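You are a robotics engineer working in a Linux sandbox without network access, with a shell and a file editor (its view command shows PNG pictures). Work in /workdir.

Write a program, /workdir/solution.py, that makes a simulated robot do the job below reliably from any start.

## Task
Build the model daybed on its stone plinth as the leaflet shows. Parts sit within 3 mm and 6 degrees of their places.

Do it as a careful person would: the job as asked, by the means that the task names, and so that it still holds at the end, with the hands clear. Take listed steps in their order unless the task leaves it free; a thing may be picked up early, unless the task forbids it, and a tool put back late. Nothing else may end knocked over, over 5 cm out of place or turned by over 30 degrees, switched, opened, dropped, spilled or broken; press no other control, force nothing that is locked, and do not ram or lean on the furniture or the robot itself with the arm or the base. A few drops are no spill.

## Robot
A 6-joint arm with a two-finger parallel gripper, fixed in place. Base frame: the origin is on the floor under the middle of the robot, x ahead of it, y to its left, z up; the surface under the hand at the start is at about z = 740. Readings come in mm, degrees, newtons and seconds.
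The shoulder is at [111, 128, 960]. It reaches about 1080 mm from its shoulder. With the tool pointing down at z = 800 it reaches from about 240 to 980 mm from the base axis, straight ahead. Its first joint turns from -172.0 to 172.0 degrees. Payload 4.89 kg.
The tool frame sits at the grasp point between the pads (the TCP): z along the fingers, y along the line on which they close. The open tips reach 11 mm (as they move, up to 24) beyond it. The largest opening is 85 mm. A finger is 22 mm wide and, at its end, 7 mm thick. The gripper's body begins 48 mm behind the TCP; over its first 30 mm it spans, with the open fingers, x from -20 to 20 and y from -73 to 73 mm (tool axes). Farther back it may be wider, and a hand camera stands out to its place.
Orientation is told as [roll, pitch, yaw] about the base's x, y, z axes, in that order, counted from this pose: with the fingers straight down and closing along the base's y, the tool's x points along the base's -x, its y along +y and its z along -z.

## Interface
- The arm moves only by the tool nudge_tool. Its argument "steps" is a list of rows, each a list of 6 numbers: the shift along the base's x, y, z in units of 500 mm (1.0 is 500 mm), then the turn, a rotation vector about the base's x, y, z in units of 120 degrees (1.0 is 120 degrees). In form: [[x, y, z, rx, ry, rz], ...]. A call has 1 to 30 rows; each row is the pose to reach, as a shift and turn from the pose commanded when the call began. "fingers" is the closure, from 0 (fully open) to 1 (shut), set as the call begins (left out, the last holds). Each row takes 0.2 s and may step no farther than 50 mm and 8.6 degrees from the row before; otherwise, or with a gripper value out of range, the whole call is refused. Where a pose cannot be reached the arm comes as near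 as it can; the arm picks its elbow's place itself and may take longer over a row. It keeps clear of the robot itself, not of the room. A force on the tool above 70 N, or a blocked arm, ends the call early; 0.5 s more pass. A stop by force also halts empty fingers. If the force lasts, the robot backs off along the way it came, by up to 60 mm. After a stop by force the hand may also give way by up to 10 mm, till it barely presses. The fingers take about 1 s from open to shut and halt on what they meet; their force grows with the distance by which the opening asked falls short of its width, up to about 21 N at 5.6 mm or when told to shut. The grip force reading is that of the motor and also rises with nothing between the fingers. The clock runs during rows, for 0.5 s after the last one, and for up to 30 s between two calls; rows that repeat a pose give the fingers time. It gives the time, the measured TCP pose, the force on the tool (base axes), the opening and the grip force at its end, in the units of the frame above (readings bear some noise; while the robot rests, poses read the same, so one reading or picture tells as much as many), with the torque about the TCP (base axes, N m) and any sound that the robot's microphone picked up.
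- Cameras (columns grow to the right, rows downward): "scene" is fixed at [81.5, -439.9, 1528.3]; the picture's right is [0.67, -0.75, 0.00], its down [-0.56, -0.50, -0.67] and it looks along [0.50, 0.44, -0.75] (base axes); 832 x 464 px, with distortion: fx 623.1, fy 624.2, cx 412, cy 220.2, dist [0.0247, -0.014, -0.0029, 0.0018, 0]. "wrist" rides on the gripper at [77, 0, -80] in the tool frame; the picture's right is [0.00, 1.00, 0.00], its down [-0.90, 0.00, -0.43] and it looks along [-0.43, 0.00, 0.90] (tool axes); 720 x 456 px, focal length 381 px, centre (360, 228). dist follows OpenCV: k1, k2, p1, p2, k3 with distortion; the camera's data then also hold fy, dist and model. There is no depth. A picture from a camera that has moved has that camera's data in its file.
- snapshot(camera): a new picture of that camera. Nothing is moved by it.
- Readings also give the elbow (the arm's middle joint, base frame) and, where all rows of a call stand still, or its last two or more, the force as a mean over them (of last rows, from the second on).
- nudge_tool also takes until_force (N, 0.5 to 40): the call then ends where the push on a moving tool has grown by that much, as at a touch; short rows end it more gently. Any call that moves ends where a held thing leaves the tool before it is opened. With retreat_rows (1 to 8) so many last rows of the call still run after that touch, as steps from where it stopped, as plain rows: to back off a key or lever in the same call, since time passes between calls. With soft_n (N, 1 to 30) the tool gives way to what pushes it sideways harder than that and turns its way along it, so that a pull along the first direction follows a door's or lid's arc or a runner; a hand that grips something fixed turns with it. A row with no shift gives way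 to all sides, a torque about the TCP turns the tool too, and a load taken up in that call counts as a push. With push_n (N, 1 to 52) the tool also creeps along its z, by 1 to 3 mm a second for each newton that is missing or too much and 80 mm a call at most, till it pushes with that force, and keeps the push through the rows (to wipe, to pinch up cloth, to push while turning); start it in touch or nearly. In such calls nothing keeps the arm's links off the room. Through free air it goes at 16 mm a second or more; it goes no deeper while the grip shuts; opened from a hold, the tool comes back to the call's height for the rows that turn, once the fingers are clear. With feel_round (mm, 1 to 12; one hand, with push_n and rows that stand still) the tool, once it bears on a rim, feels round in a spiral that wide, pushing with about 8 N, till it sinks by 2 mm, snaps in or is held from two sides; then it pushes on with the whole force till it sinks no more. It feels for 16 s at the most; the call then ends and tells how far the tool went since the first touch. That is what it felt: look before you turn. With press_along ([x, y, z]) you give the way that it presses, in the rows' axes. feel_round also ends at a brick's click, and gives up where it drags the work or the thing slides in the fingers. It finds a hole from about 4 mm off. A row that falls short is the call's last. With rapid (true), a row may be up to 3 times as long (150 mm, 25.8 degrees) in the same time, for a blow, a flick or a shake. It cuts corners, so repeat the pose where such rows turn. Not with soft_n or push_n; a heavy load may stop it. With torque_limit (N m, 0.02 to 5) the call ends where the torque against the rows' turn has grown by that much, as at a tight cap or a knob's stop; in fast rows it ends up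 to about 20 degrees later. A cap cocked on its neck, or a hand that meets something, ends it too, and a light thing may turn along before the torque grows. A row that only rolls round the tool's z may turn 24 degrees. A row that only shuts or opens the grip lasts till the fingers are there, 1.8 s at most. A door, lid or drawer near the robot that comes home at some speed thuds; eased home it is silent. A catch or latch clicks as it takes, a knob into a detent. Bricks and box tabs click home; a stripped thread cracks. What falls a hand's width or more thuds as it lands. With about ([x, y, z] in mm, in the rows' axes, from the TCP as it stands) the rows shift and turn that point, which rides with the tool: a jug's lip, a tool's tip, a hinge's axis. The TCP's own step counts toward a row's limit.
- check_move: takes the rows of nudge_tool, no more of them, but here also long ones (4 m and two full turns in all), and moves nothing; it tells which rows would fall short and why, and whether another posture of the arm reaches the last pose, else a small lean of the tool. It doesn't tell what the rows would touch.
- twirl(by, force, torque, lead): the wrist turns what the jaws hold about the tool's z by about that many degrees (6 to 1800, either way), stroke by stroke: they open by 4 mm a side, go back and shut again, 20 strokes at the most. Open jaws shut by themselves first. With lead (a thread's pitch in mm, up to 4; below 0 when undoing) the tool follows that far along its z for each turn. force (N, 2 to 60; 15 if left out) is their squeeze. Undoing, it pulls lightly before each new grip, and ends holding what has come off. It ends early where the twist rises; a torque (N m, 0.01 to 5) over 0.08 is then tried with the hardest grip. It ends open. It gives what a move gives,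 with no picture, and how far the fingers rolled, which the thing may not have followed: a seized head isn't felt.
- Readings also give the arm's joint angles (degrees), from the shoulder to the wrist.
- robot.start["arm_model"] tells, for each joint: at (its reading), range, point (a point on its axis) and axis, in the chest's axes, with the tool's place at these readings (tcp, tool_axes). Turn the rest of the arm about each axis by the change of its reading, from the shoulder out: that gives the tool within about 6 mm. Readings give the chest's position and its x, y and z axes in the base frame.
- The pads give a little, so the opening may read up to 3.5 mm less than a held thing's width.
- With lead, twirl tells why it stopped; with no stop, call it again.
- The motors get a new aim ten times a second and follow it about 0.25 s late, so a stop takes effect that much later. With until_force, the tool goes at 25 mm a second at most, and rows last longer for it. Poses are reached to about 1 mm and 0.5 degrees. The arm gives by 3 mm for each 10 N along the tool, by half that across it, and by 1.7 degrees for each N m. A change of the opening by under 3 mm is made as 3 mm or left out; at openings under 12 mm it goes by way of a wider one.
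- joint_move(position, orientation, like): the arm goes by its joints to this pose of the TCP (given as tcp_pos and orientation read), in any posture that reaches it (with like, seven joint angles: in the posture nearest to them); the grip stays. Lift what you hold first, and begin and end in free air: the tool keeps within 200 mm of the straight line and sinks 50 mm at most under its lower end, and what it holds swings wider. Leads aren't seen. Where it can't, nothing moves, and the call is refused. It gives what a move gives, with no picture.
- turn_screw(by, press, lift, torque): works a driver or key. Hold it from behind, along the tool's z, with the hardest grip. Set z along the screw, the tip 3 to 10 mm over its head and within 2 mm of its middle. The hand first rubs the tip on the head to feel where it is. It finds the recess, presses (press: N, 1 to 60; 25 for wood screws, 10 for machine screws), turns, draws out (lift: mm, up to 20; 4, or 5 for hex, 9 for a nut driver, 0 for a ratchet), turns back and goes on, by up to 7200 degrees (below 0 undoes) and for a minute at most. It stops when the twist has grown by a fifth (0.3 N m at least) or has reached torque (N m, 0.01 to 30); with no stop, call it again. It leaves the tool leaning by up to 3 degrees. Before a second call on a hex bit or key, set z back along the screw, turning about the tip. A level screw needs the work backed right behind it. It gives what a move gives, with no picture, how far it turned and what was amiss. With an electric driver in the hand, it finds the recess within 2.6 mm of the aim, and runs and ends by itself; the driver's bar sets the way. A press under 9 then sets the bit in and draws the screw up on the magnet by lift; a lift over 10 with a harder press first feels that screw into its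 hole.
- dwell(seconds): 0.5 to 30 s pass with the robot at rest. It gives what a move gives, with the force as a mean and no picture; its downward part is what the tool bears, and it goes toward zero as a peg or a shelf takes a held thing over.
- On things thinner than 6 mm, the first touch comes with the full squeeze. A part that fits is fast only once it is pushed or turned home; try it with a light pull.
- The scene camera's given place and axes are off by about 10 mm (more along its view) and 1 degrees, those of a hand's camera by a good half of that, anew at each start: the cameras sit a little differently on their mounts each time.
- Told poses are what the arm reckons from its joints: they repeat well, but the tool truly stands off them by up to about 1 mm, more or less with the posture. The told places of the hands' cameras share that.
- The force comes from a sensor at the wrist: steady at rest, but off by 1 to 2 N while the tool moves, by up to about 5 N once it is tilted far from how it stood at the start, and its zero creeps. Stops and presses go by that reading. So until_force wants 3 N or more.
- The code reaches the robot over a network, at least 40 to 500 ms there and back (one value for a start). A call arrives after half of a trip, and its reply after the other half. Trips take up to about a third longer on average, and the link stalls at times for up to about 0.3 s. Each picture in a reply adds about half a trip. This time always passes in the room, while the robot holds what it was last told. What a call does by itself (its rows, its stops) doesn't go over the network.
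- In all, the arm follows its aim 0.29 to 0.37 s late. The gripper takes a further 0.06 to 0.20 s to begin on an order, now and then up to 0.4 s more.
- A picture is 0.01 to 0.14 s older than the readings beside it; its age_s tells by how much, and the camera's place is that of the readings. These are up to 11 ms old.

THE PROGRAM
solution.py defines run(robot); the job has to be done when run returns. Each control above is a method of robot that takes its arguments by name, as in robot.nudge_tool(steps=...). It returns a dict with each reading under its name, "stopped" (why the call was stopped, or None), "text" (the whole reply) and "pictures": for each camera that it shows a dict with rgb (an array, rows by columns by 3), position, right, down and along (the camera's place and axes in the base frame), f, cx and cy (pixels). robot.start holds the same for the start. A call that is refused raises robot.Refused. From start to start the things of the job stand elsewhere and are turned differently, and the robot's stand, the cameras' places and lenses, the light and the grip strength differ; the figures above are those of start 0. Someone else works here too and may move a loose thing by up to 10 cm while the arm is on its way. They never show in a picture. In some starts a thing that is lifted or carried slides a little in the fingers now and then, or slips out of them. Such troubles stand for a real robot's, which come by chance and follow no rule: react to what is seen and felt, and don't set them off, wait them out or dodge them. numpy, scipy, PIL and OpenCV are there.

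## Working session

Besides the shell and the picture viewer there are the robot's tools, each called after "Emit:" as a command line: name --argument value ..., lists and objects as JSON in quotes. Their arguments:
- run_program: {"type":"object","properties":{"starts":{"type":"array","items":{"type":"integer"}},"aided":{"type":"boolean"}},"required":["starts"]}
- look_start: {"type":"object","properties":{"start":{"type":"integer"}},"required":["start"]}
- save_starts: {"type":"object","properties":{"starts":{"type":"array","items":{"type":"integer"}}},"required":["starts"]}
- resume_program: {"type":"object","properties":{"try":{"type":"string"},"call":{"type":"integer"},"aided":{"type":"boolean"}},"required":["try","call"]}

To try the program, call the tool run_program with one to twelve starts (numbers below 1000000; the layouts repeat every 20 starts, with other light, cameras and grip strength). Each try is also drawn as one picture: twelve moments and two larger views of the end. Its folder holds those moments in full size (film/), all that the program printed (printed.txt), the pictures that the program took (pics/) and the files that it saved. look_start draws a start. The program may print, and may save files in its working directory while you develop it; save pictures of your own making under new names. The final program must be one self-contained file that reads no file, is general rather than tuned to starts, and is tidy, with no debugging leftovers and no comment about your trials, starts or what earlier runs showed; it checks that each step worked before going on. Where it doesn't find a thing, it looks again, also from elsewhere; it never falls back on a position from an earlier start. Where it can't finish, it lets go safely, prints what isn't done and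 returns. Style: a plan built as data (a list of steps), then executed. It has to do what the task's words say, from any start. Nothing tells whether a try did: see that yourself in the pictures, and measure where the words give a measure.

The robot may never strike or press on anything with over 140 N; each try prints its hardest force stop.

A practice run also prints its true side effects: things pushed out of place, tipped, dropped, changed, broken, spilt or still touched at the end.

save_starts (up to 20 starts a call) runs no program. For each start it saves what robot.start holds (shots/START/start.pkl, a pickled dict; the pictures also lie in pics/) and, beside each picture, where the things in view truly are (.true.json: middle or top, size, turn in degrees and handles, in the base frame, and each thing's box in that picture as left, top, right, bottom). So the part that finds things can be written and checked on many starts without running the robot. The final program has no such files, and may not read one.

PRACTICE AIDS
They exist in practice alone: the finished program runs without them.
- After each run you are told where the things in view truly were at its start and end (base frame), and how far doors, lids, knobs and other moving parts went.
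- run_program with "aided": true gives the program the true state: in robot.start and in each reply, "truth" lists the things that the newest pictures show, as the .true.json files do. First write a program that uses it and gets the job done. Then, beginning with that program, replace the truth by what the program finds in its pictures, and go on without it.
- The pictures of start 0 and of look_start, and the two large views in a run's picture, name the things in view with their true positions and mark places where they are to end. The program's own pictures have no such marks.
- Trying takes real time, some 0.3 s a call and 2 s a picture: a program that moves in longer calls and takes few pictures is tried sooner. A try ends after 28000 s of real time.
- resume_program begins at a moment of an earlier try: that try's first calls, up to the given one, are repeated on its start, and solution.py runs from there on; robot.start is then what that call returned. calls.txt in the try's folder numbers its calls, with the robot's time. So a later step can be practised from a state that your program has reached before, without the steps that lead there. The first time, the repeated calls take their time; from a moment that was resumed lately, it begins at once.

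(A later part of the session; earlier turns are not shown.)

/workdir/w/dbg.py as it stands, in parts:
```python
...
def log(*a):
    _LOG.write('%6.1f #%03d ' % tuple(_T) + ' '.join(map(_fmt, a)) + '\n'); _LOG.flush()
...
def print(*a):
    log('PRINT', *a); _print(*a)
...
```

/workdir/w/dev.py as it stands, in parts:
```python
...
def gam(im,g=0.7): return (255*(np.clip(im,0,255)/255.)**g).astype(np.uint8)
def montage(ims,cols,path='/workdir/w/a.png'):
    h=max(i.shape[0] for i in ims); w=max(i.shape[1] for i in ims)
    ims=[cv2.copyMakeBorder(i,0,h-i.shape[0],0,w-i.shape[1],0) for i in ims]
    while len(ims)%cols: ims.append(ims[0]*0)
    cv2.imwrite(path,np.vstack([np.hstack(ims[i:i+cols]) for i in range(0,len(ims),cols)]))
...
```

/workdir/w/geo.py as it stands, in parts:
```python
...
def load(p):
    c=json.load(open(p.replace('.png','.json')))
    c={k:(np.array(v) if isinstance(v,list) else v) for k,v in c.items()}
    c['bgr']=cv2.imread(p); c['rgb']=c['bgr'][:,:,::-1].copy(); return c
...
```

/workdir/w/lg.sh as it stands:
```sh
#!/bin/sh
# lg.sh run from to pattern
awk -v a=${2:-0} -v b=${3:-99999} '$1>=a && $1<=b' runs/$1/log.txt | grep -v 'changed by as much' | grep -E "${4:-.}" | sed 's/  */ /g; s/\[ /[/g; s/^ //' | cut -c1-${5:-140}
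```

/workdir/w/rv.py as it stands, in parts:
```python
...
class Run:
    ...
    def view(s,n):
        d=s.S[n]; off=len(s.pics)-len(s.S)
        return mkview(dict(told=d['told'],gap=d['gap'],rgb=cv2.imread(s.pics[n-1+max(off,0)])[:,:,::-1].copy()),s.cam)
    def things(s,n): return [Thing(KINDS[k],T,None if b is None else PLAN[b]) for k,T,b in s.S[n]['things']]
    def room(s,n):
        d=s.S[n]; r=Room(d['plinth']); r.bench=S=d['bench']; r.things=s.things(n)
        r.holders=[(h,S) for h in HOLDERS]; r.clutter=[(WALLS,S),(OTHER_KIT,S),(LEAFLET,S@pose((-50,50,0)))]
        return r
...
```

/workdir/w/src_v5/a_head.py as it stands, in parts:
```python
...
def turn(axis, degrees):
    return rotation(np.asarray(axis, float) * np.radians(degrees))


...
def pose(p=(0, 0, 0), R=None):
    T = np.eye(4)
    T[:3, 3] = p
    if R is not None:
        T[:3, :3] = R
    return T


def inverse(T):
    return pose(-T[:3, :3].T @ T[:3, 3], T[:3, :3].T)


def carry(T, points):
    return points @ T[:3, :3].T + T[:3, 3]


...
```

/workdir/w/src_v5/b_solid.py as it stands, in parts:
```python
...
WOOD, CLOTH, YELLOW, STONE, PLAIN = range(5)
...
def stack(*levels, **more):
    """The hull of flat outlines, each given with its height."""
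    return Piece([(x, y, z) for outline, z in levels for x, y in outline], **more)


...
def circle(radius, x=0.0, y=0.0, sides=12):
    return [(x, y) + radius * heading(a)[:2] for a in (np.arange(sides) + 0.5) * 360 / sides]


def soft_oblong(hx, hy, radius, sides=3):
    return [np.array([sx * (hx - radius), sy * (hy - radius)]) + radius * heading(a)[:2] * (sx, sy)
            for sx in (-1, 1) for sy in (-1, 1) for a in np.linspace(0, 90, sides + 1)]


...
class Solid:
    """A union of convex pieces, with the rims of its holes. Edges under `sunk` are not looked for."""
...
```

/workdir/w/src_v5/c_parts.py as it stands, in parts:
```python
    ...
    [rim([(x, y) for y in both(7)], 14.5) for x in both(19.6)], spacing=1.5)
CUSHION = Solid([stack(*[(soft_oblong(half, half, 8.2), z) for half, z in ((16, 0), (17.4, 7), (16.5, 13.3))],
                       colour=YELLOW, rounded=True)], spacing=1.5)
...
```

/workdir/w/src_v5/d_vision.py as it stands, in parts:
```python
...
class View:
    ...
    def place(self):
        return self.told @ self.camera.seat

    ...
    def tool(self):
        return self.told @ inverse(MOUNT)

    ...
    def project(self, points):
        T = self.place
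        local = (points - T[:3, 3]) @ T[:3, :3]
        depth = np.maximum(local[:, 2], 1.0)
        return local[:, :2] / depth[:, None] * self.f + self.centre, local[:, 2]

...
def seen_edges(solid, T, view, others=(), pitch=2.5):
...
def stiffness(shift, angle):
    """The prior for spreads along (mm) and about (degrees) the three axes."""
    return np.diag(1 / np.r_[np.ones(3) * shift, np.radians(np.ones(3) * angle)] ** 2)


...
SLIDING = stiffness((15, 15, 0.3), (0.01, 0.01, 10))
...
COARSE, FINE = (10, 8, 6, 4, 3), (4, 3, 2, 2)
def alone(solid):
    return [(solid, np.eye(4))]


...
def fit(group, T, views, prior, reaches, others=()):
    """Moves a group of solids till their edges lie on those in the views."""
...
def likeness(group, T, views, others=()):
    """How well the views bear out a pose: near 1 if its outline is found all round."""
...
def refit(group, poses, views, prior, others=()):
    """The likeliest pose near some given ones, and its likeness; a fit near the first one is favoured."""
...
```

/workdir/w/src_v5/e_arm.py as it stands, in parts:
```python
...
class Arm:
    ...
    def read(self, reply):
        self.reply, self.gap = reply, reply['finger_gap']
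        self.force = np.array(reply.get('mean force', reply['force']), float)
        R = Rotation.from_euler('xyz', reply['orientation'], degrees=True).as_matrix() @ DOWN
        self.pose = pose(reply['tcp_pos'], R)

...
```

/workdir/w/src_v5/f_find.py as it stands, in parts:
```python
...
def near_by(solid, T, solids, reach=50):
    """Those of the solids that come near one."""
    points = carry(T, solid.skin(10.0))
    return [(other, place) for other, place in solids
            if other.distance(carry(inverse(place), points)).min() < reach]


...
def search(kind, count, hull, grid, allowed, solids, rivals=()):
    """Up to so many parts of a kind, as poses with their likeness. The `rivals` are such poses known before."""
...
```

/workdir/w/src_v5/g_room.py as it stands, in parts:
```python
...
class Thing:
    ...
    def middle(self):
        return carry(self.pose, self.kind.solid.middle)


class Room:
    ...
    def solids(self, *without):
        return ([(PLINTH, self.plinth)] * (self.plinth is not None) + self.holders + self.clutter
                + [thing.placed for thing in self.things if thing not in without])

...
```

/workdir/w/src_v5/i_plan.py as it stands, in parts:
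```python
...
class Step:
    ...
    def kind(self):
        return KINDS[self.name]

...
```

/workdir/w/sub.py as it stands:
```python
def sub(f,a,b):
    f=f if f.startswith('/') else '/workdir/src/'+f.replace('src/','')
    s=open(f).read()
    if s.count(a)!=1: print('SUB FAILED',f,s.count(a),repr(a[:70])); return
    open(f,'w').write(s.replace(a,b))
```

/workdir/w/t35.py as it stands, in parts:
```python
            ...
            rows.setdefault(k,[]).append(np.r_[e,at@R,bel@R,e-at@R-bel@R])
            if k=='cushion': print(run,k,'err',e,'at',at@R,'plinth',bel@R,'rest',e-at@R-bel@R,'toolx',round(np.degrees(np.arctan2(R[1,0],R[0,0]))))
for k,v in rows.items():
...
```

```bash
cd /workdir && sed -n 1,322p src/d_vision.py
```

```text
# ---------------------------------------------------------------- the hand's shape

def tip_reach(gap):
    """How far the finger tips stand beyond the TCP at an opening."""
    return np.sqrt(57.5 ** 2 - (gap / 2 - 5.5) ** 2) - 33.0


@functools.cache
def finger_pieces(gap):
    h, e = gap / 2, tip_reach(gap)
    knuckle = (np.interp(gap, (0, 25, 55, 85), (48, 57, 58, 59.5)),
               np.interp(gap, (0, 25, 55, 85), (-61.5, -66.6, -75, -84)))

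    def link(side, a, b, radius, half):
        ends = [p for end in (a, b) for p in circle(radius, *end, sides=6)]
        return Piece([(x, side * y, z) for x in both(half) for y, z in ends], PLAIN)

    pieces = []
    for side in (-1, 1):
        pieces += [box(both(11), (side * h, side * (h + 7)), (e - 38, e), colour=PLAIN),
                   box(both(9), (side * (h + 7), side * (h + 13.5)), (e - 40, e - 5), colour=PLAIN),
                   link(side, (h + 8, e - 45), (h + 24, e - 49), 7.5, 15),
                   link(side, (h + 24, e - 49), knuckle, 7.5, 15),
                   link(side, (h + 8, e - 45), (13, -80), 7.0, 19.5)]
    return pieces


BODY = Solid([stack((oblong(22, 24), -46), (oblong(22, 44), -83), (oblong(35, 44), -96)),
              stack((circle(51), -96), (circle(51), -290)),
              box((60, 106), both(21), (-116, -70)), box((-56, 70), both(18), (-122, -78))])


@functools.cache
def hand_skin(gap, spacing=2.0):
    """Points on the hand in the tool frame, closest at the finger tips."""
    pieces = finger_pieces(gap)
    tips, links = pieces[:2] + pieces[5:7], pieces[2:5] + pieces[7:]
    return np.vstack([Solid(tips).skin(spacing), Solid(links).skin(spacing + 4),
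                      BODY.skin(spacing + 8)]).astype(np.float32)


# ---------------------------------------------------------------- pictures

MOUNT = pose((77, 0, -80), turn(Z, 90) @ turn(X, -25.46))


def chroma(rgb):
    smooth = cv2.GaussianBlur(rgb.astype(np.float32), (0, 0), 0.8) + 4
    log = np.log(smooth)
    return log[..., 0] - log[..., 1], log[..., 1] - log[..., 2], smooth[..., 0]


def table_chroma(rgb):
    """The table's tint in a picture: it stands for the camera's colour cast."""
    a, b, red = chroma(rgb)
    like = (a > 0.08) & (a < 0.42) & (b > 0.18) & (b < 0.5) & (b > 0.85 * a) & (red > 60)
    return (np.median(a[like]), np.median(b[like])) if like.sum() > 2000 else (0.22, 0.32)


def ramp(value, low, high):
    return np.clip((value - low) / (high - low), 0, 1)


class Camera:
    """What is known of the hand camera: its true seat relative to the told one, and its tint."""

    def __init__(self, tint):
        self.seat, self.tint = np.eye(4), tint


class View:
    """A picture with its place, sorted into the colours of the kit."""

    distrust = 0.5  # of an outline that has its own colour beyond it

    def __init__(self, picture, camera, gap):
        axes = np.array([picture['right'], picture['down'], picture['along']]).T
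        self.told = pose(picture['position'], Rotation.from_matrix(axes).as_matrix())
        self.camera, self.gap, self.rgb = camera, gap, picture['rgb']
        self.f = picture['f']
        self.centre = np.array([picture['cx'], picture['cy']]) - 0.5
        self.size = np.array(self.rgb.shape[1::-1])
        self.smooth = cv2.GaussianBlur(self.rgb.astype(np.float32), (0, 0), 0.6)
        a, b, red = chroma(self.rgb)
        a, b = a - camera.tint[0], b - camera.tint[1]
        self.colours = cv2.merge([
            ramp(a - 0.6 * b, 0.09, 0.2) * ramp(a, -0.02, 0.05),
            ramp(0.6 * b - a, 0.14, 0.24) * ramp(b, 0.08, 0.16),
            ramp(-a, 0.12, 0.18) * ramp(0.6 * b - a, 0.02, 0.06) * ramp(-b, 0, 0.1) * ramp(red, 25, 40),
            ramp(-a, 0.06, 0.11) * ramp(-b, 0.14, 0.2)])
        self.mask_hand()

    @property
    def place(self):
        return self.told @ self.camera.seat

    @property
    def tool(self):
        return self.told @ inverse(MOUNT)

    def crowded(self):
        """This view, for a thing that is seen against others of its colour."""
        view = copy.copy(self)
        view.distrust = 0.0
        return view

    def project(self, points):
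        T = self.place
        local = (points - T[:3, 3]) @ T[:3, :3]
        depth = np.maximum(local[:, 2], 1.0)
        return local[:, :2] / depth[:, None] * self.f + self.centre, local[:, 2]

    def blot(self, image, pieces, T, margin):
        """Zeroes the image where the pieces show, and a margin (px) around."""
        for piece in pieces:
            uv, depth = self.project(carry(T, piece.corners))
            if depth.min() > 5:
                outline = cv2.convexHull(np.round(np.clip(uv, -3000, 3000) * 8).astype(np.int32))
                cv2.fillConvexPoly(image, outline, 0, shift=3)
                cv2.polylines(image, [outline], True, 0, 2 * margin, shift=3)

    def mask_hand(self):
        free = np.pad(np.ones(self.size[::-1] - 6, np.uint8), 3)
        self.blot(free, finger_pieces(round(self.gap)), self.tool, 5)
        self.free = free > 0

    def shows(self, uv):
        u, v = np.clip(np.round(uv), 0, self.size - 1).astype(int).T
        return self.free[v, u]


# ---------------------------------------------------------------- fitting models to pictures

CHANNEL = np.array([0, 0, 1, 2, -1])


@dataclass
class Edges:
    """The edge samples of a solid that a view shows; the normals of an outline point outward."""
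    points: np.ndarray
    uv: np.ndarray
    normal: np.ndarray
    outline: np.ndarray
    rim: np.ndarray
    channel: np.ndarray


def seen_edges(solid, T, view, others=(), pitch=2.5):
    eye = view.place[:3, 3]
    local_eye = carry(inverse(T), eye)
    points, tangents, rounded, rims = solid.edge_samples()
    stride = max(1, int(pitch * np.linalg.norm(local_eye - solid.middle) / view.f / solid.spacing))
    index = np.arange(0, len(points), stride)
    uv, depth = view.project(carry(T, points[index]))
    index = index[view.shows(uv) & (depth > 20)]
    across = np.cross(tangents[index], unit(local_eye - points[index]))
    index = index[np.linalg.norm(across, axis=1) > 0.3]
    if len(index) < 4:
        return None
    index = index[~solid.hits(points[index], local_eye).any(0)]
    for other, place in others:
        if len(index):
            back = inverse(place)
            index = index[~other.hits(carry(back @ T, points[index]), carry(back, eye)).any(0)]
    if len(index) < 4:
        return None
    p = points[index]
    across = unit(np.cross(tangents[index], local_eye - p))
    ahead, behind = (solid.hits(p + s * across, local_eye, through=True) for s in (0.25, -0.25))
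    outline = (ahead.any(0) != behind.any(0)) & ~rims[index]
    across[ahead.any(0) & outline] *= -1
    channel = CHANNEL[solid.colours[(ahead | behind).argmax(0)]]
    world = carry(T, p)
    uv = view.project(world)[0]
    run = unit(view.project(carry(T, p + 0.2 * tangents[index]))[0] - uv)
    normal = np.c_[-run[:, 1], run[:, 0]]
    normal *= np.sign(((view.project(carry(T, p + 0.2 * across))[0] - uv) * normal).sum(1))[:, None]
    keep = outline | ~rounded[index]
    return Edges(world[keep], uv[keep], normal[keep], outline[keep], rims[index][keep], channel[keep])


def profiles(image, edges, steps):
    grid = (edges.uv[:, None] + steps[None, :, None] * edges.normal[:, None]).astype(np.float32)
    return cv2.remap(image, grid[..., 0], grid[..., 1], cv2.INTER_LINEAR,
                     borderMode=cv2.BORDER_REPLICATE)


def match_edges(edges, view, reach):
    """How far along its normal each sample finds an edge in the picture, and how clear that is."""
    pace = 0.5 if reach < 6 else 1.0
    pad = int(2 / pace)
    n = int(np.ceil(reach / pace))
    steps = np.arange(-n - pad, n + pad + 1) * pace
    rows = np.arange(len(edges.uv))
    shade = profiles(view.smooth, edges, steps)
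    k = int(1 / pace)
    change = np.linalg.norm(shade[:, 2 * k:] - shade[:, :-2 * k], axis=2)
    change = change[:, pad - k - 1:change.shape[1] - (pad - k - 1)]
    level = np.linalg.norm(shade[:, 2 * pad:] + shade[:, :-2 * pad], axis=2) / 2
    before, here, after = change[:, :-2], change[:, 1:-1], change[:, 2:]
    contrast = here / (level + 40)
    clear = (here >= before) * (here > after) * ramp(contrast, 0.03, 0.14)
    own = profiles(view.colours, edges, steps)[rows, :, np.maximum(edges.channel, 0)]
    inside, outside = own[:, :-2 * pad], own[:, 2 * pad:]
    coloured = (edges.outline & (edges.channel >= 0))[:, None]
    if reach < 6:
        clear *= np.where(coloured, (0.25 + 0.75 * inside) * (1 - view.distrust * outside), 0.6)
    else:
        clear *= np.where(coloured, inside * (1 - outside), 0.3 * edges.rim[:, None])
    steps = steps[pad:-pad]
    best = (clear * (1 + contrast) * np.exp(-(steps / reach) ** 2)).argmax(1)
    a, b, c = before[rows, best], here[rows, best], after[rows, best]
    found = steps[best] + pace * np.clip(0.5 * (a - c) / np.minimum(a - 2 * b + c, -1e-6), -0.5, 0.5)
    return found, clear[rows, best] * view.shows(edges.uv + found[:, None] * edges.normal)


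def pull(edges, view):
    """How each sample's place along its normal changes as its point moves (px per mm)."""
    T = view.place
    local = (edges.points - T[:3, 3]) @ T[:3, :3]
    scaled = edges.normal * view.f / local[:, 2:]
    return np.c_[scaled, -(scaled * local[:, :2]).sum(1) / local[:, 2]] @ T[:3, :3].T


def solve(J, found, weight, scale, prior, wanted):
    """A robust least-squares step; the prior pulls it toward the wanted one."""
    step = np.zeros(J.shape[1])
    for width in (2.0, 1.4, 1.0, 1.0):
        w = weight / (1 + ((found - J @ step) / (width * scale)) ** 2) ** 2
        information = (J * w[:, None]).T @ J
        step = np.linalg.solve(information + prior, J.T @ (w * found) + prior @ wanted)
    return step, information


def stiffness(shift, angle):
    """The prior for spreads along (mm) and about (degrees) the three axes."""
    return np.diag(1 / np.r_[np.ones(3) * shift, np.radians(np.ones(3) * angle)] ** 2)


FREE, UNTILTED = stiffness(15, 20), stiffness(15, (0.01, 0.01, 20))
SLIDING = stiffness((15, 15, 0.3), (0.01, 0.01, 10))
SEATED = stiffness((4, 4, 1), (1, 1, 5))
COARSE, FINE = (10, 8, 6, 4, 3), (4, 3, 2, 2)


def alone(solid):
    return [(solid, np.eye(4))]


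def group_edges(group, T, view, others, pitch=2.5):
    """The edges that a view shows of solids that are fixed to one another."""
    placed = [(solid, T @ local) for solid, local in group]
    found = [seen_edges(*member, view, [*others, *(m for m in placed if m is not member)], pitch)
             for member in placed]
    found = [vars(edges).values() for edges in found if edges is not None and len(edges.uv)]
    return Edges(*map(np.concatenate, zip(*found))) if found else None


def fit(group, T, views, prior, reaches, others=()):
    """Moves a group of solids till their edges lie on those in the views."""
    anchor = T
    for reach in reaches:
        rows = []
        for view in views:
            edges = group_edges(group, T, view, others, max(2.5, 0.6 * reach))
            if edges is not None:
                g = pull(edges, view)
                found, clear = match_edges(edges, view, reach)
                rows.append((np.c_[g, np.cross(edges.points - T[:3, 3], g)], found,
                             clear * min(1, 60 / len(clear))))
        if not rows:
            break
        J, found, weight = (np.concatenate(column) for column in zip(*rows))
        step, _ = solve(J, found, weight * 3 / reach, 0.45 * reach, prior, step_between(T, anchor))
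        T = stepped(T, step)
    return T


def likeness(group, T, views, others=()):
    """How well the views bear out a pose: near 1 if its outline is found all round."""
    found, total = 0.0, 1e-6
    for view in views:
        edges = group_edges(group, T, view, others)
        if edges is not None:
            offset, clear = match_edges(edges, view, 2)
            clear = clear * ramp(-np.abs(offset), -2.0, -0.6)
            outer = edges.outline & (edges.channel >= 0)
            found += clear[outer].sum() + 0.5 * (clear[~outer] / 0.6 - 0.4).sum()
            total += outer.sum() + 0.15 * (~outer).sum()
    return found / total


def refit(group, poses, views, prior, others=()):
    """The likeliest pose near some given ones, and its likeness; a fit near the first one is favoured."""
    tried = [fit(group, poses[0], views, prior, FINE, others)]
    tried += [fit(group, T, views, prior, COARSE + FINE, others) for T in poses]
    scores = np.array([likeness(group, T, views, others) for T in tried])
    best = np.argmax(scores + 0.03 * (np.arange(len(tried)) == 0))
    return tried[best], scores[best]


def calibrate(camera, views, plinth, reaches):
    """Fits the camera's seat and the plinth's pose together. Returns that pose and the misfit (px)."""
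    prior = np.diag(np.r_[np.diag(stiffness(30, (0.3, 0.3, 30))), np.diag(stiffness(10, 2))])
    for reach in reaches:
        rows = []
        for view in views:
            edges = seen_edges(PLINTH, plinth, view)
            if edges is not None:
                C, g = view.place, pull(edges, view)
                own, local = g @ C[:3, :3], carry(inverse(C), edges.points)
                J = np.c_[g, np.cross(edges.points - plinth[:3, 3], g), -own, -np.cross(local, own)]
                rows.append((J, *match_edges(edges, view, reach)))
        J, found, weight = (np.concatenate(column) for column in zip(*rows))
        step, _ = solve(J, found, weight * 2 / reach ** 2, 0.45 * reach, prior, np.zeros(12))
        plinth = stepped(plinth, step[:6])
        camera.seat = camera.seat @ pose(step[6:9], rotation(step[9:]))
        for view in views:
            view.mask_hand()
    return plinth, np.sqrt(np.average((found - J @ step) ** 2, weights=weight + 1e-9))
```

```bash
cd /workdir && cat > w/t36.py <<'E'
import sys; sys.path.insert(0,'/workdir/w')
from rv import *
import re
ims=[]
for run in sys.argv[1:]:
    R=Run(run); L=open(R.dir+'/log.txt').read().splitlines()
    for a,b in zip(L,L[1:]):
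        if 'STEP cushion' in a and 'confirm' in b:
            n=int(re.search(r'#(\d+)',b).group(1)); v=R.view(n)
            ts=[t for t in R.things(n+1) if t.kind.name=='cushion']; t=min(ts,key=lambda t:np.linalg.norm(t.middle-v.tool[:3,3]))
            c=v.project(t.middle[None])[0][0].round().astype(int); k=3; h=62
            raw=cv2.resize(gam(v.rgb[:,:,::-1]),None,fx=k,fy=k,interpolation=cv2.INTER_CUBIC); im=raw.copy()
            e=seen_edges(*t.placed,v,[],2)
            for p in e.uv: cv2.circle(im,tuple(int(round(((a+.5)*k-.5)*16)) for a in p),14,(255,0,0),-1,cv2.LINE_AA,4)
            ims.append(im[(c[1]-h)*k:(c[1]+h)*k,(c[0]-h)*k:(c[0]+h)*k].copy())
montage(ims,3)
E
python3 w/t36.py 042_start150 042_start148 042_start144
```

```text
(no output)
```

View /workdir/w/a.png

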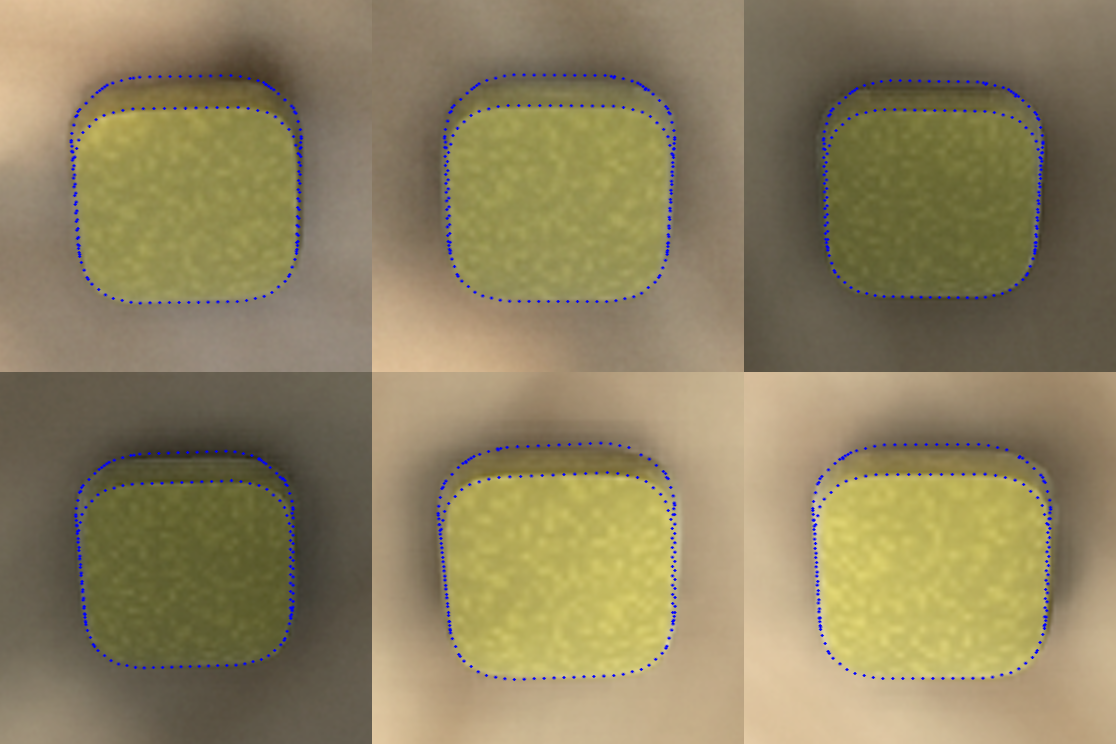

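```bash
cd /workdir && cat > w/t37.py <<'E'
import sys; sys.path.insert(0,'/workdir/w')
from rv import *
import re
np.set_printoptions(precision=2,suppress=True,linewidth=200)
def edge(v,T,x,z):
    """ray (origin, dir) in frame T of the strongest step near the line x at height z"""
    ys=np.linspace(-5,5,21); xs=np.arange(-2.5,2.51,0.05)+x
    P=np.array([[(a,y,z) for a in xs] for y in ys]); uv=v.project(carry(T,P.reshape(-1,3)))[0].reshape(len(ys),len(xs),2).astype(np.float32)
    p=cv2.remap(v.smooth,uv[...,0],uv[...,1],cv2.INTER_CUBIC).mean(0)
    g=np.linalg.norm(p[6:]-p[:-6],axis=1); i=g.argmax(); w=np.clip(g-0.7*g[i],0,None)*(abs(np.arange(len(g))-i)<15)
    xe=(xs[3:-3]*w).sum()/w.sum(); eye=carry(inverse(T),v.place[:3,3])
    return xe,(xe-eye[0])/(z-eye[2])
out=[]
for run in sys.argv[1:]:
    R=Run(run); L=open(R.dir+'/log.txt').read().splitlines()
    for a,b in zip(L,L[1:]):
        if 'STEP cushion' in a and 'confirm' in b:
            n=int(re.search(r'#(\d+)',b).group(1)); d=R.S[n+1]
            if not d['held']: continue
            v0,v1=R.view(n),R.view(n+1)
            t=min([t for t in R.things(n+1) if t.kind.name=='cushion'],key=lambda t:np.linalg.norm(t.middle-v0.tool[:3,3]))
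            if abs(t.pose[2,3]-740)>1 or v0.tool[2,2]>-0.99: continue
            T0,T1=t.pose,v1.tool@d['held'][1]
            k=max(range(4),key=lambda i:(T0@pose(R=turn(Z,90*i)))[:3,0]@v0.tool[:3,0]); F=pose(R=turn(Z,90*k))
            r=[]
            for x in (16.5,-16.5):
                (x0,s0),(x1,s1)=edge(v0,T0@F,x,13.3),edge(v1,T1@F,x,13.3)
                dz=(x1-x0)/(s0-s1); r+=[x0+s0*dz,13.3+dz]
            r=np.array(r); out.append(np.r_[r,(r[0]+r[2])/2,(r[0]-r[2])/2]); print(run,out[-1])
print(np.median(out,0),np.std(out,0))
E
python3 w/t37.py $(cd runs; ls -d 042_* 041_*)
```

```text
041_start152 [ 15.84  12.03 -17.77  11.32  -0.96  16.81]
041_start152 [ 16.32  12.89 -16.67  12.92  -0.17  16.5 ]
042_start142 [ 16.74  13.97 -16.46  13.01   0.14  16.6 ]
042_start142 [ 16.65  13.72 -16.45  13.6    0.1   16.55]
042_start143 [ 17.42  15.42 -15.91  13.82   0.75  16.67]
042_start143 [ 17.45  15.75 -16.86  12.69   0.3   17.15]
042_start143 [ 16.56  13.72 -16.28  13.62   0.14  16.42]
042_start144 [ 16.38  12.91 -17.59  11.67  -0.61  16.99]
042_start144 [ 16.9   14.41 -16.35  13.42   0.28  16.63]
042_start145 [ 15.85  12.09 -16.3   13.45  -0.22  16.07]
042_start145 [ 16.8   14.37 -16.36  13.27   0.22  16.58]
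042_start146 [ 16.37  12.91 -16.56  13.06  -0.1   16.47]
042_start146 [ 16.97  14.39 -15.72  14.35   0.62  16.35]
042_start147 [ 13.79   6.61 -15.47  14.93  -0.84  14.63]
042_start147 [ 16.83  14.   -16.85  12.84  -0.01  16.84]
042_start148 [ 16.68  13.97 -17.05  12.27  -0.18  16.86]
042_start148 [ 15.74  11.67 -17.34  11.76  -0.8   16.54]
042_start149 [ 16.41  13.41 -16.2   13.79   0.1   16.31]
042_start149 [ 15.07   9.88 -15.88  14.23  -0.4   15.47]
042_start150 [ 16.6   13.84 -16.61  12.9   -0.01  16.61]
042_start150 [ 12.48   4.45 -16.3   13.28  -1.91  14.39]
042_start151 [ 16.74  13.95 -16.5   13.22   0.12  16.62]
[ 16.58  13.72 -16.45  13.24  -0.01  16.56] [1.12 2.62 0.55 0.85 0.58 0.67]
```

```bash
cd /workdir && cat > w/t38.py <<'E'
import sys,pickle,re,glob,numpy as np
np.set_printoptions(precision=2,suppress=True,linewidth=200)
def states(run):
    out={}
    with open(f'{run}/state.pkl','rb') as f:
        while True:
            try: d=pickle.load(f); out[d['n']]=d
            except Exception: return out
num=lambda s:np.array([float(x) for x in re.findall(r'-?\d+\.?\d*',s)])
rows={}
for run in sorted(sum((glob.glob('runs/'+p+'_*') for p in sys.argv[1:]),[])):
    S=states(run); L=[re.sub(' +',' ',l) for l in open(f'{run}/log.txt').read().splitlines()]
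    for i,l in enumerate(L[:-3]):
        if ' in short' in l and ' inspect' in L[i+2]:
            n=int(re.search(r'#(\d+)',l).group(1)); k=S[n]['held'][0]; R=S[n]['pose'][:2,:2]
            at=num(l.split(' at ')[1]); m=num(L[i+1].split('model')[1]); ins=num(L[i+2].split('inspect')[1])
            rows.setdefault(k,[]).append(np.r_[at[:2]@R,m[:2]@R,ins[:2]@R,(ins+m[:1].repeat(len(ins))*0)[:2]@R+m[:2]@R-at[:2]@R,at[2],ins[2]])
print('kind n | at | model | inspect | moved | at z, inspect z')
for k,v in rows.items():
    v=np.array(v); print(k,len(v),'\n  med',np.median(v,0),'\n  std',v.std(0))
E
python3 w/t38.py 031 032 033 039 041 042
```

```text
kind n | at | model | inspect | moved | at z, inspect z
leg 138 
  med [-0.04  0.02  0.06 -0.02 -0.16  0.01 -0.1  -0.02  0.01 -0.38] 
  std [0.33 0.31 0.19 0.25 0.23 0.09 0.39 0.31 0.57 0.34]
short apron 74 
  med [-0.17  0.02  0.02  0.09 -0.05 -0.02  0.01 -0.03 -0.5  -0.5 ] 
  std [0.35 0.33 0.16 0.21 0.38 0.08 0.39 0.23 0.48 0.39]
long apron 88 
  med [-0.17 -0.06  0.04  0.    0.3  -0.    0.47  0.05 -0.76 -0.55] 
  std [0.32 0.32 0.18 0.22 0.38 0.11 0.49 0.22 0.7  0.4 ]
bolster 115 
  med [-0.16 -0.03  0.04 -0.   -0.05  0.09  0.18  0.14 -0.21  0.  ] 
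  std [0.35 0.4  0.19 0.16 0.85 0.45 0.77 0.41 1.62 0.55]
low table 47 
  med [-0.14 -0.09  0.05  0.05  0.16 -0.14  0.26 -0.02 -0.9  -0.95] 
  std [0.3  0.31 0.14 0.18 0.39 0.32 0.28 0.27 0.41 0.33]
cushion 108 
  med [-0.05 -0.12  0.06  0.01  0.08 -0.05  0.22  0.03 -0.29  0.36] 
  std [0.39 0.34 0.25 0.16 0.63 1.   0.62 0.97 1.35 0.33]
seat frame 34 
  med [-0.09 -0.02  0.02 -0.07 -0.12 -0.04 -0.06  0.04 -0.24 -0.23] 
  std [0.31 0.36 0.28 0.32 0.07 0.06 0.23 0.23 0.3  0.2 ]
```

```bash
cd /workdir && ls shots | tr '\n' ' '; ls shots/2 shots/2/pics; python3 - <<'E'
import json,glob
for f in glob.glob('shots/2/pics/*.true.json'):
    d=json.load(open(f)); L=d['things'] if isinstance(d,dict) else d
    print(f,len(L)); print(L[-3:])
E
```

```text
0 1 10 11 12 127 13 131 14 15 16 17 18 19 2 3 4 5 6 7 8 9 shots/2:
pics
start.pkl

shots/2/pics:
000_scene.json
000_scene.png
000_scene.true.json
000_wrist.json
000_wrist.png
000_wrist.true.json
shots/2/pics/000_wrist.true.json 16
[{'name': 'model armrest', 'centre': [555.0, -66.0, 760.0], 'size': [94.0, 8.0, 36.0], 'yaw': 0.0, 'tilt': 0, 'foot_top_z': [742.0, 778.0]}, {'name': 'model armrest', 'centre': [555.0, -112.0, 760.0], 'size': [94.0, 8.0, 36.0], 'yaw': 0.0, 'tilt': 0, 'foot_top_z': [742.0, 778.0]}, {'name': 'model bolster', 'centre': [666.0, -97.0, 747.0], 'size': [16.0, 70.0, 15.0], 'yaw': -82.0, 'tilt': 0, 'foot_top_z': [740.0, 755.0]}]
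shots/2/pics/000_scene.true.json 16
[{'name': 'model armrest', 'centre': [555.0, -66.0, 760.0], 'size': [94.0, 8.0, 36.0], 'yaw': 0.0, 'tilt': 0, 'foot_top_z': [742.0, 778.0], 'box': [439, 299, 501, 330]}, {'name': 'model armrest', 'centre': [555.0, -112.0, 760.0], 'size': [94.0, 8.0, 36.0], 'yaw': 0.0, 'tilt': 0, 'foot_top_z': [742.0, 778.0], 'box': [450, 323, 515, 355]}, {'name': 'model bolster', 'centre': [666.0, -97.0, 747.0], 'size': [16.0, 70.0, 15.0], 'yaw': -82.0, 'tilt': 0, 'foot_top_z': [740.0, 755.0], 'box': [524, 305, 568, 333]}]
```

```bash
cd /workdir && cat > w/t39.py <<'E'
import sys,json; sys.path.insert(0,'/workdir/w')
from rv import *
import re
np.set_printoptions(precision=2,suppress=True,linewidth=200)
rows={}
for run in sorted(sum((glob.glob('runs/'+p+'_*') for p in sys.argv[1:]),[])):
    run=run[5:]; R=Run(run); lay=int(run.split('start')[1])%20; truth=[]
    for f in glob.glob(f'shots/{lay}/pics/*.true.json'):
        d=json.load(open(f)); truth+=[t for t in (d['things'] if isinstance(d,dict) else d) if 'centre' in t]
    L=open(R.dir+'/log.txt').read().splitlines(); per={}
    for a,b in zip(L,L[1:]):
        if 'STEP ' in a and 'confirm' in b:
            n=int(re.search(r'#(\d+)',b).group(1))
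            if n+1 not in R.S or not R.S[n+1]['held']: continue
            k=R.S[n+1]['held'][0]; P=R.S[n]['pose']
            t=min([t for t in R.things(n+1) if t.kind.name==k],key=lambda t:np.linalg.norm(t.middle-P[:3,3]))
            if P[2,2]>-0.99 or t.pose[2,2]<0.999: continue
            tr=min(truth,key=lambda q:np.linalg.norm(q['centre']-t.middle)); e=t.middle-tr['centre']
            if np.linalg.norm(e)<4: rows.setdefault(k,[]).append(np.r_[e[:2]@P[:2,:2],e[2]])
for k,v in rows.items(): print(k,len(v),np.mean(v,0),np.std(v,0))
E
python3 w/t39.py 031 032 033 039 041 042
```

```text
Traceback (most recent call last):
  File "/workdir/w/t39.py", line 7, in <module>
    run=run[5:]; R=Run(run); lay=int(run.split('start')[1])%20; truth=[]
                   ~~~^^^^^
  File "/workdir/w/rv.py", line 10, in __init__
    s.cam=Camera(s.S[1]['tint']); s.cam.seat=s.S[max(s.S)]['seat']
                 ~~~^^^
KeyError: 1
```

```bash
cd /workdir && sed -i 's/    run=run\[5:\]; R=Run(run);/    if os.path.getsize(run+"\/state.pkl")<1e5: continue\n    run=run[5:]; R=Run(run);/' w/t39.py && python3 w/t39.py 031 032 033 039 041 042
```

```text
leg 167 [0.02 0.06 0.49] [0.56 0.47 0.29]
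short apron 61 [-0.38  0.18  0.16] [0.6  0.43 0.7 ]
long apron 90 [0.27 0.05 0.01] [0.67 0.3  0.16]
seat frame 48 [ 0.05 -0.01  0.17] [0.57 0.51 0.46]
yellow pad 43 [-0.22  0.17 -0.21] [0.58 0.64 0.41]
red pad 17 [-0.1   0.35 -0.27] [0.6  0.59 0.17]
bolster 43 [-0.19 -0.08  0.3 ] [0.52 0.49 0.24]
armrest 90 [ 0.01  0.04 -0.04] [0.64 0.54 0.03]
backrest 38 [-0.31 -0.01  0.43] [0.97 0.31 0.32]
cushion 4 [ 0.74  0.13 -0.35] [0.41 0.29 0.08]
```

```bash
cd /workdir && cat > w/t40.py <<'E'
import sys; sys.path.insert(0,'/workdir/w')
from rv import *
import re
np.set_printoptions(precision=2,suppress=True,linewidth=200)
C=[];M=[]
for run in sys.argv[1:]:
    R=Run(run); L=open(R.dir+'/log.txt').read().splitlines()
    for a,b in zip(L,L[1:]):
        if 'STEP cushion' in a and 'confirm' in b:
            n=int(re.search(r'#(\d+)',b).group(1)); v=R.view(n)
            t=min([t for t in R.things(n+1) if t.kind.name=='cushion'],key=lambda t:np.linalg.norm(t.middle-v.tool[:3,3]))
            if abs(t.pose[2,3]-740)<1 and v.tool[2,2]<-0.99: C.append((v,t.pose))
    N=max(R.S); room=R.room(N); views=[R.view(n) for n in range(N-3,N+1)]
    for t in room.things:
        if t.kind.name=='cushion': M.append((views,t.pose,near_by(*t.placed,room.solids(t))))
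def model(levels,r=8.2): return Solid([stack(*[(soft_oblong(h,h,r),z) for h,z in levels],colour=YELLOW,rounded=True)],spacing=1.5)
def test(levels):
    g=alone(model(levels)); o=[];m=[]
    for v,T0 in C:
        T,s=refit(g,[T0],[v],SLIDING); o.append((s,(T-T0)[:3,3]@v.tool[:3,0]))
    for views,T0,others in M:
        T=fit(g,T0,views,stiffness((5,5,5),(0.01,0.01,5)),FINE,others); m.append((likeness(g,T,views,others),T[2,3]))
    print(levels,np.mean(o,0),np.mean(m,0)-(0,816),flush=True)
for top in (13.3,12.3,11.3,10.3):
    for low,mid in ((16,17.4),(15,17.4),(16,18)):
        test(((low,0),(mid,top/2+.3),(16.5,top)))
E
python3 w/t40.py $(cd runs; ls -d 042_* 041_*)
```

```text
((16, 0), (17.4, 6.95), (16.5, 13.3)) [ 0.66 -0.01] [ 0.68 -1.49]
((15, 0), (17.4, 6.95), (16.5, 13.3)) [0.72 0.05] [ 0.68 -1.55]
((16, 0), (18, 6.95), (16.5, 13.3)) [ 0.59 -0.24] [ 0.68 -1.26]
((16, 0), (17.4, 6.45), (16.5, 12.3)) [ 0.69 -0.52] [ 0.67 -0.5 ]
((15, 0), (17.4, 6.45), (16.5, 12.3)) [ 0.71 -0.26] [ 0.67 -0.56]
((16, 0), (18, 6.45), (16.5, 12.3)) [ 0.64 -0.64] [ 0.68 -0.3 ]
((16, 0), (17.4, 5.95), (16.5, 11.3)) [ 0.68 -0.91] [0.68 0.46]
((15, 0), (17.4, 5.95), (16.5, 11.3)) [ 0.67 -0.72] [0.68 0.42]
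((16, 0), (18, 5.95), (16.5, 11.3)) [ 0.66 -0.97] [0.69 0.6 ]
((16, 0), (17.4, 5.45), (16.5, 10.3)) [ 0.62 -1.22] [0.66 1.41]
((15, 0), (17.4, 5.45), (16.5, 10.3)) [ 0.62 -1.28] [0.66 1.38]
((16, 0), (18, 5.45), (16.5, 10.3)) [ 0.62 -1.26] [0.67 1.48]
```

```bash
cd /workdir && python3 - <<'E'
s=open('w/t40.py').read()
s=s[:s.index('for top in')]+'''for lv in (((15.5,0),(18,7),(16.5,11.6)),((15.5,0),(17.7,7),(16.5,11.5)),((15.5,0),(17.7,6),(16.5,11.5)),((16,0),(17.7,6),(16.5,11.5)),((15.5,0),(17.7,6),(16.8,11.5)),((15.5,0),(17.7,6),(16.3,11.5)),((12,0),(16.5,2.4),(18,7),(16.5,11.6),(12,14))): test(lv)
'''
s=s.replace("print(levels,np.mean(o,0),","print(levels,np.mean(o,0),np.min(o,0),np.std(o,0),")
open('w/t41.py','w').write(s)
E
python3 w/t41.py $(cd runs; ls -d 042_* 041_* 039_*)
```

```text
((15.5, 0), (18, 7), (16.5, 11.6)) [ 0.61 -0.69] [ 0.43 -1.05] [0.08 0.18] [0.66 0.25]
((15.5, 0), (17.7, 7), (16.5, 11.5)) [ 0.62 -0.65] [ 0.49 -1.02] [0.07 0.22] [0.66 0.37]
((15.5, 0), (17.7, 6), (16.5, 11.5)) [ 0.66 -0.71] [ 0.54 -1.11] [0.07 0.19] [0.67 0.4 ]
((16, 0), (17.7, 6), (16.5, 11.5)) [ 0.65 -0.83] [ 0.51 -1.22] [0.07 0.14] [0.67 0.43]
((15.5, 0), (17.7, 6), (16.8, 11.5)) [ 0.69 -0.73] [ 0.55 -1.09] [0.07 0.2 ] [0.68 0.05]
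((15.5, 0), (17.7, 6), (16.3, 11.5)) [ 0.58 -0.71] [ 0.41 -1.44] [0.07 0.3 ] [0.64 0.81]
((12, 0), (16.5, 2.4), (18, 7), (16.5, 11.6), (12, 14)) [ 0.57 -0.8 ] [ 0.41 -1.45] [0.07 0.25] [0.57 0.47]
```

```bash
cd /workdir && python3 - <<'E'
s=open('w/t41.py').read()
s=s[:s.index('for lv in')]+'''for lv in (((16,0),(17.4,7),(16.5,13.3)),((16,0),(17.7,5.5),(16.8,11.2)),((15.7,0),(17.7,5.5),(17,11.2)),((16,0),(17.7,5.5),(17,11)),((16,0),(17.7,5.5),(17.2,11)),((16,0),(17.7,5.5),(17,10.5))): test(lv)
'''
open('w/t41.py','w').write(s)
E
python3 w/t41.py $(cd runs; ls -d 042_* 041_* 039_*)
```

```text
((16, 0), (17.4, 7), (16.5, 13.3)) [ 0.64 -0.01] [ 0.5  -0.11] [0.06 0.04] [ 0.67 -1.37]
((16, 0), (17.7, 5.5), (16.8, 11.2)) [ 0.7  -0.98] [ 0.56 -1.31] [0.07 0.15] [0.68 0.38]
((15.7, 0), (17.7, 5.5), (17, 11.2)) [ 0.67 -0.88] [ 0.51 -1.44] [0.07 0.22] [0.66 0.16]
((16, 0), (17.7, 5.5), (17, 11)) [ 0.67 -1.01] [ 0.53 -1.52] [0.07 0.2 ] [0.66 0.37]
((16, 0), (17.7, 5.5), (17.2, 11)) [ 0.61 -0.94] [ 0.45 -1.65] [0.07 0.25] [0.62 0.13]
((16, 0), (17.7, 5.5), (17, 10.5)) [ 0.67 -1.15] [ 0.53 -1.68] [0.06 0.23] [0.66 0.82]
```

```bash
cd /workdir && python3 - <<'E'
import sys; sys.path.insert(0,'w')
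from sub import sub
sub('src/c_parts.py','((16, 0), (17.4, 7), (16.5, 13.3))],','((16, 0), (17.7, 5.5), (16.8, 11.2))],')
E
sed -i "s/if k=='cushion': print/if k==(sys.argv[2:] or ['cushion'])[0]: print/" w/t35.py; python3 w/t35.py 040 bolster;  w/lg.sh 042_start147 0 9999 '.' 150 | awk '/STEP bolster/{p=1} /STEP low/{p=0} p'; w/lg.sh 042_start147 0 9999 'plinth' 150 | head -2
```

```text
041_start152 bolster err [-0.5 -1. ] at [-0.4  0.4] plinth [-0.1 -1. ] rest [-0.1 -0.4] toolx 179
041_start152 bolster err [ 0.5 -1. ] at [-0.7 -0.4] plinth [ 1. -1.] rest [0.2 0.3] toolx 179
042_start142 bolster err [1.1 1. ] at [0.6 0.5] plinth [-0.1 -0.3] rest [0.6 0.7] toolx -179
042_start142 bolster err [0.9 0. ] at [ 0.1 -0.3] plinth [ 0.4 -0.2] rest [0.4 0.5] toolx -179
042_start143 bolster err [-0.6  1. ] at [-0.1 -0.2] plinth [-1.3  1.1] rest [0.9 0.2] toolx 179
042_start143 bolster err [-0.4  1. ] at [0.4 0.5] plinth [-0.5  1.1] rest [-0.2 -0.6] toolx 179
042_start144 bolster err [0.  0.5] at [0.1 0.2] plinth [0.1 0.7] rest [-0.2 -0.4] toolx -91
042_start144 bolster err [0.5 0. ] at [-0.2 -0.3] plinth [0.6 0.4] rest [ 0.1 -0.1] toolx 179
042_start145 bolster err [0. 1.] at [-0.7 -0.2] plinth [0.6 1.5] rest [ 0.1 -0.3] toolx 180
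042_start145 bolster err [0. 0.] at [-0.6 -0.7] plinth [0.9 1.3] rest [-0.4 -0.6] toolx -180
042_start146 bolster err [0.3 1. ] at [-0.2  0.5] plinth [0.7 1.2] rest [-0.2 -0.7] toolx 178
042_start146 bolster err [-0.2  1. ] at [0.2 0.2] plinth [0.6 1.2] rest [-1.  -0.4] toolx 179
042_start147 bolster err [ 1.4 -2.6] at [-0.7 -0.6] plinth [0.4 0.1] rest [ 1.7 -2.1] toolx 135
042_start147 bolster err [ 1.4 -1.7] at [-0.4 -0.7] plinth [0.8 0.1] rest [ 1.1 -1. ] toolx 135
042_start148 bolster err [-0.3 -0.1] at [0.2 0.5] plinth [-0.5 -0.3] rest [ 0.1 -0.3] toolx -140
042_start148 bolster err [-0.5 -0.6] at [-0.4 -0.3] plinth [ 0.1 -0.4] rest [-0.2  0.2] toolx -140
042_start149 bolster err [-0.  2.] at [-0. -0.] plinth [0.9 0.8] rest [-0.8  1.2] toolx -180
042_start149 bolster err [-0.  1.] at [-0.4 -0.1] plinth [0.6 0.7] rest [-0.1  0.4] toolx -180
042_start150 bolster err [ 1.  -0.1] at [-0.2  0.3] plinth [0.2 0.9] rest [ 1.  -1.3] toolx 88
042_start150 bolster err [1. 0.] at [-0.1 -0.3] plinth [1.8 0.8] rest [-0.7 -0.4] toolx 88
042_start151 bolster err [-0.4  0.3] at [-1.1  0.5] plinth [0.3 0.3] rest [ 0.4 -0.4] toolx 107
042_start151 bolster err [1.1 1. ] at [0.3 0.6] plinth [0.8 0.2] rest [0.  0.1] toolx 106
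bolster 22 mean [ 0.3  0.2 -0.2  0.   0.4  0.4  0.1 -0.3] std [0.6 1.  0.4 0.4 0.6 0.7 0.6 0.7] norm [1.5 2.  2.2 2.9]
cushion 17 mean [-1.5  0.3 -0.1 -0.  -0.3  0.3 -1.  -0. ] std [0.6 0.8 0.4 0.4 0.6 0.7 0.5 0.4] norm [2.1 2.2 2.3 2.7]
table 4 mean [ 0.5  0.2 -0.2 -0.   0.4  0.8  0.3 -0.5] std [1.1 0.5 0.5 0.3 0.7 0.3 0.5 0.5] norm [0.  1.  1.4 2. ]
553.0 #101 STEP bolster (-86 0 76) from [206. -490. 747.] cost 0.1 w16 tip[0, 0, 3] tilt 0/0 gaps 34/28 drop 0.0
562.1 #102 confirm [-0.42 -0.63 0. ] 0.51 0.70
567.2 #102 took short 0.05 error [0.35 -0.12 0.06] gap 16.10 force [0.05 0.2 0.79]
573.9 #104 model [0.06 0.4 0.05] 0.00 0.81
573.9 #104 miss [0.1 0.4 0.48]
576.1 #105 model [0.04 0.19 0. ] 0.04 0.73
576.1 #105 miss [0.3 0.62 0.21]
578.1 #105 in short -0.86 force [-0.1 0.1 1.5] at [0.1 -0.92 -0.86 -0.07 0.36 0.2 ]
581.1 #106 model [0.18 0. -0.07] 0.07 0.86
581.1 #106 inspect [0.01 -0.34 0.09 0.19 0.28 0.05] 0.54 0.60
581.1 #106 STEP bolster (86 0 76) from [125. -561. 747.] cost 0.1 w16 tip[0, 0, 3] tilt 0/0 gaps 34/28 drop 0.0
585.2 #107 confirm [0.74 0.08 0.05] 0.65 0.66
590.2 #107 took short 0.30 error [-0.12 0.38 0.4 ] gap 16.10 force [-0.03 0.18 0.69]
594.7 #109 model [-0.33 0.21 0.08] 0.02 0.86
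594.7 #109 miss [0.81 0.12 0.18]
596.9 #110 model [-0.14 -0.04 0.13] 0.04 0.80
596.9 #110 miss [0.52 0.37 0.59]
599.1 #110 in short -1.04 force [-0.1 0.6 1.3] at [-0.21 -0.78 -1.04 0.14 0.01 0.01]
601.9 #111 model [0.27 -0.03 -0.09] 0.05 0.89
601.9 #111 inspect [-0.43 0.01 0.03 0.23 0.3 0.21] 0.51 0.58
23.6 #008 plinth [508.58 -460.52 740.34] 45.18 misfit 0.20 seat [1.5 0.65 -5.31]
```

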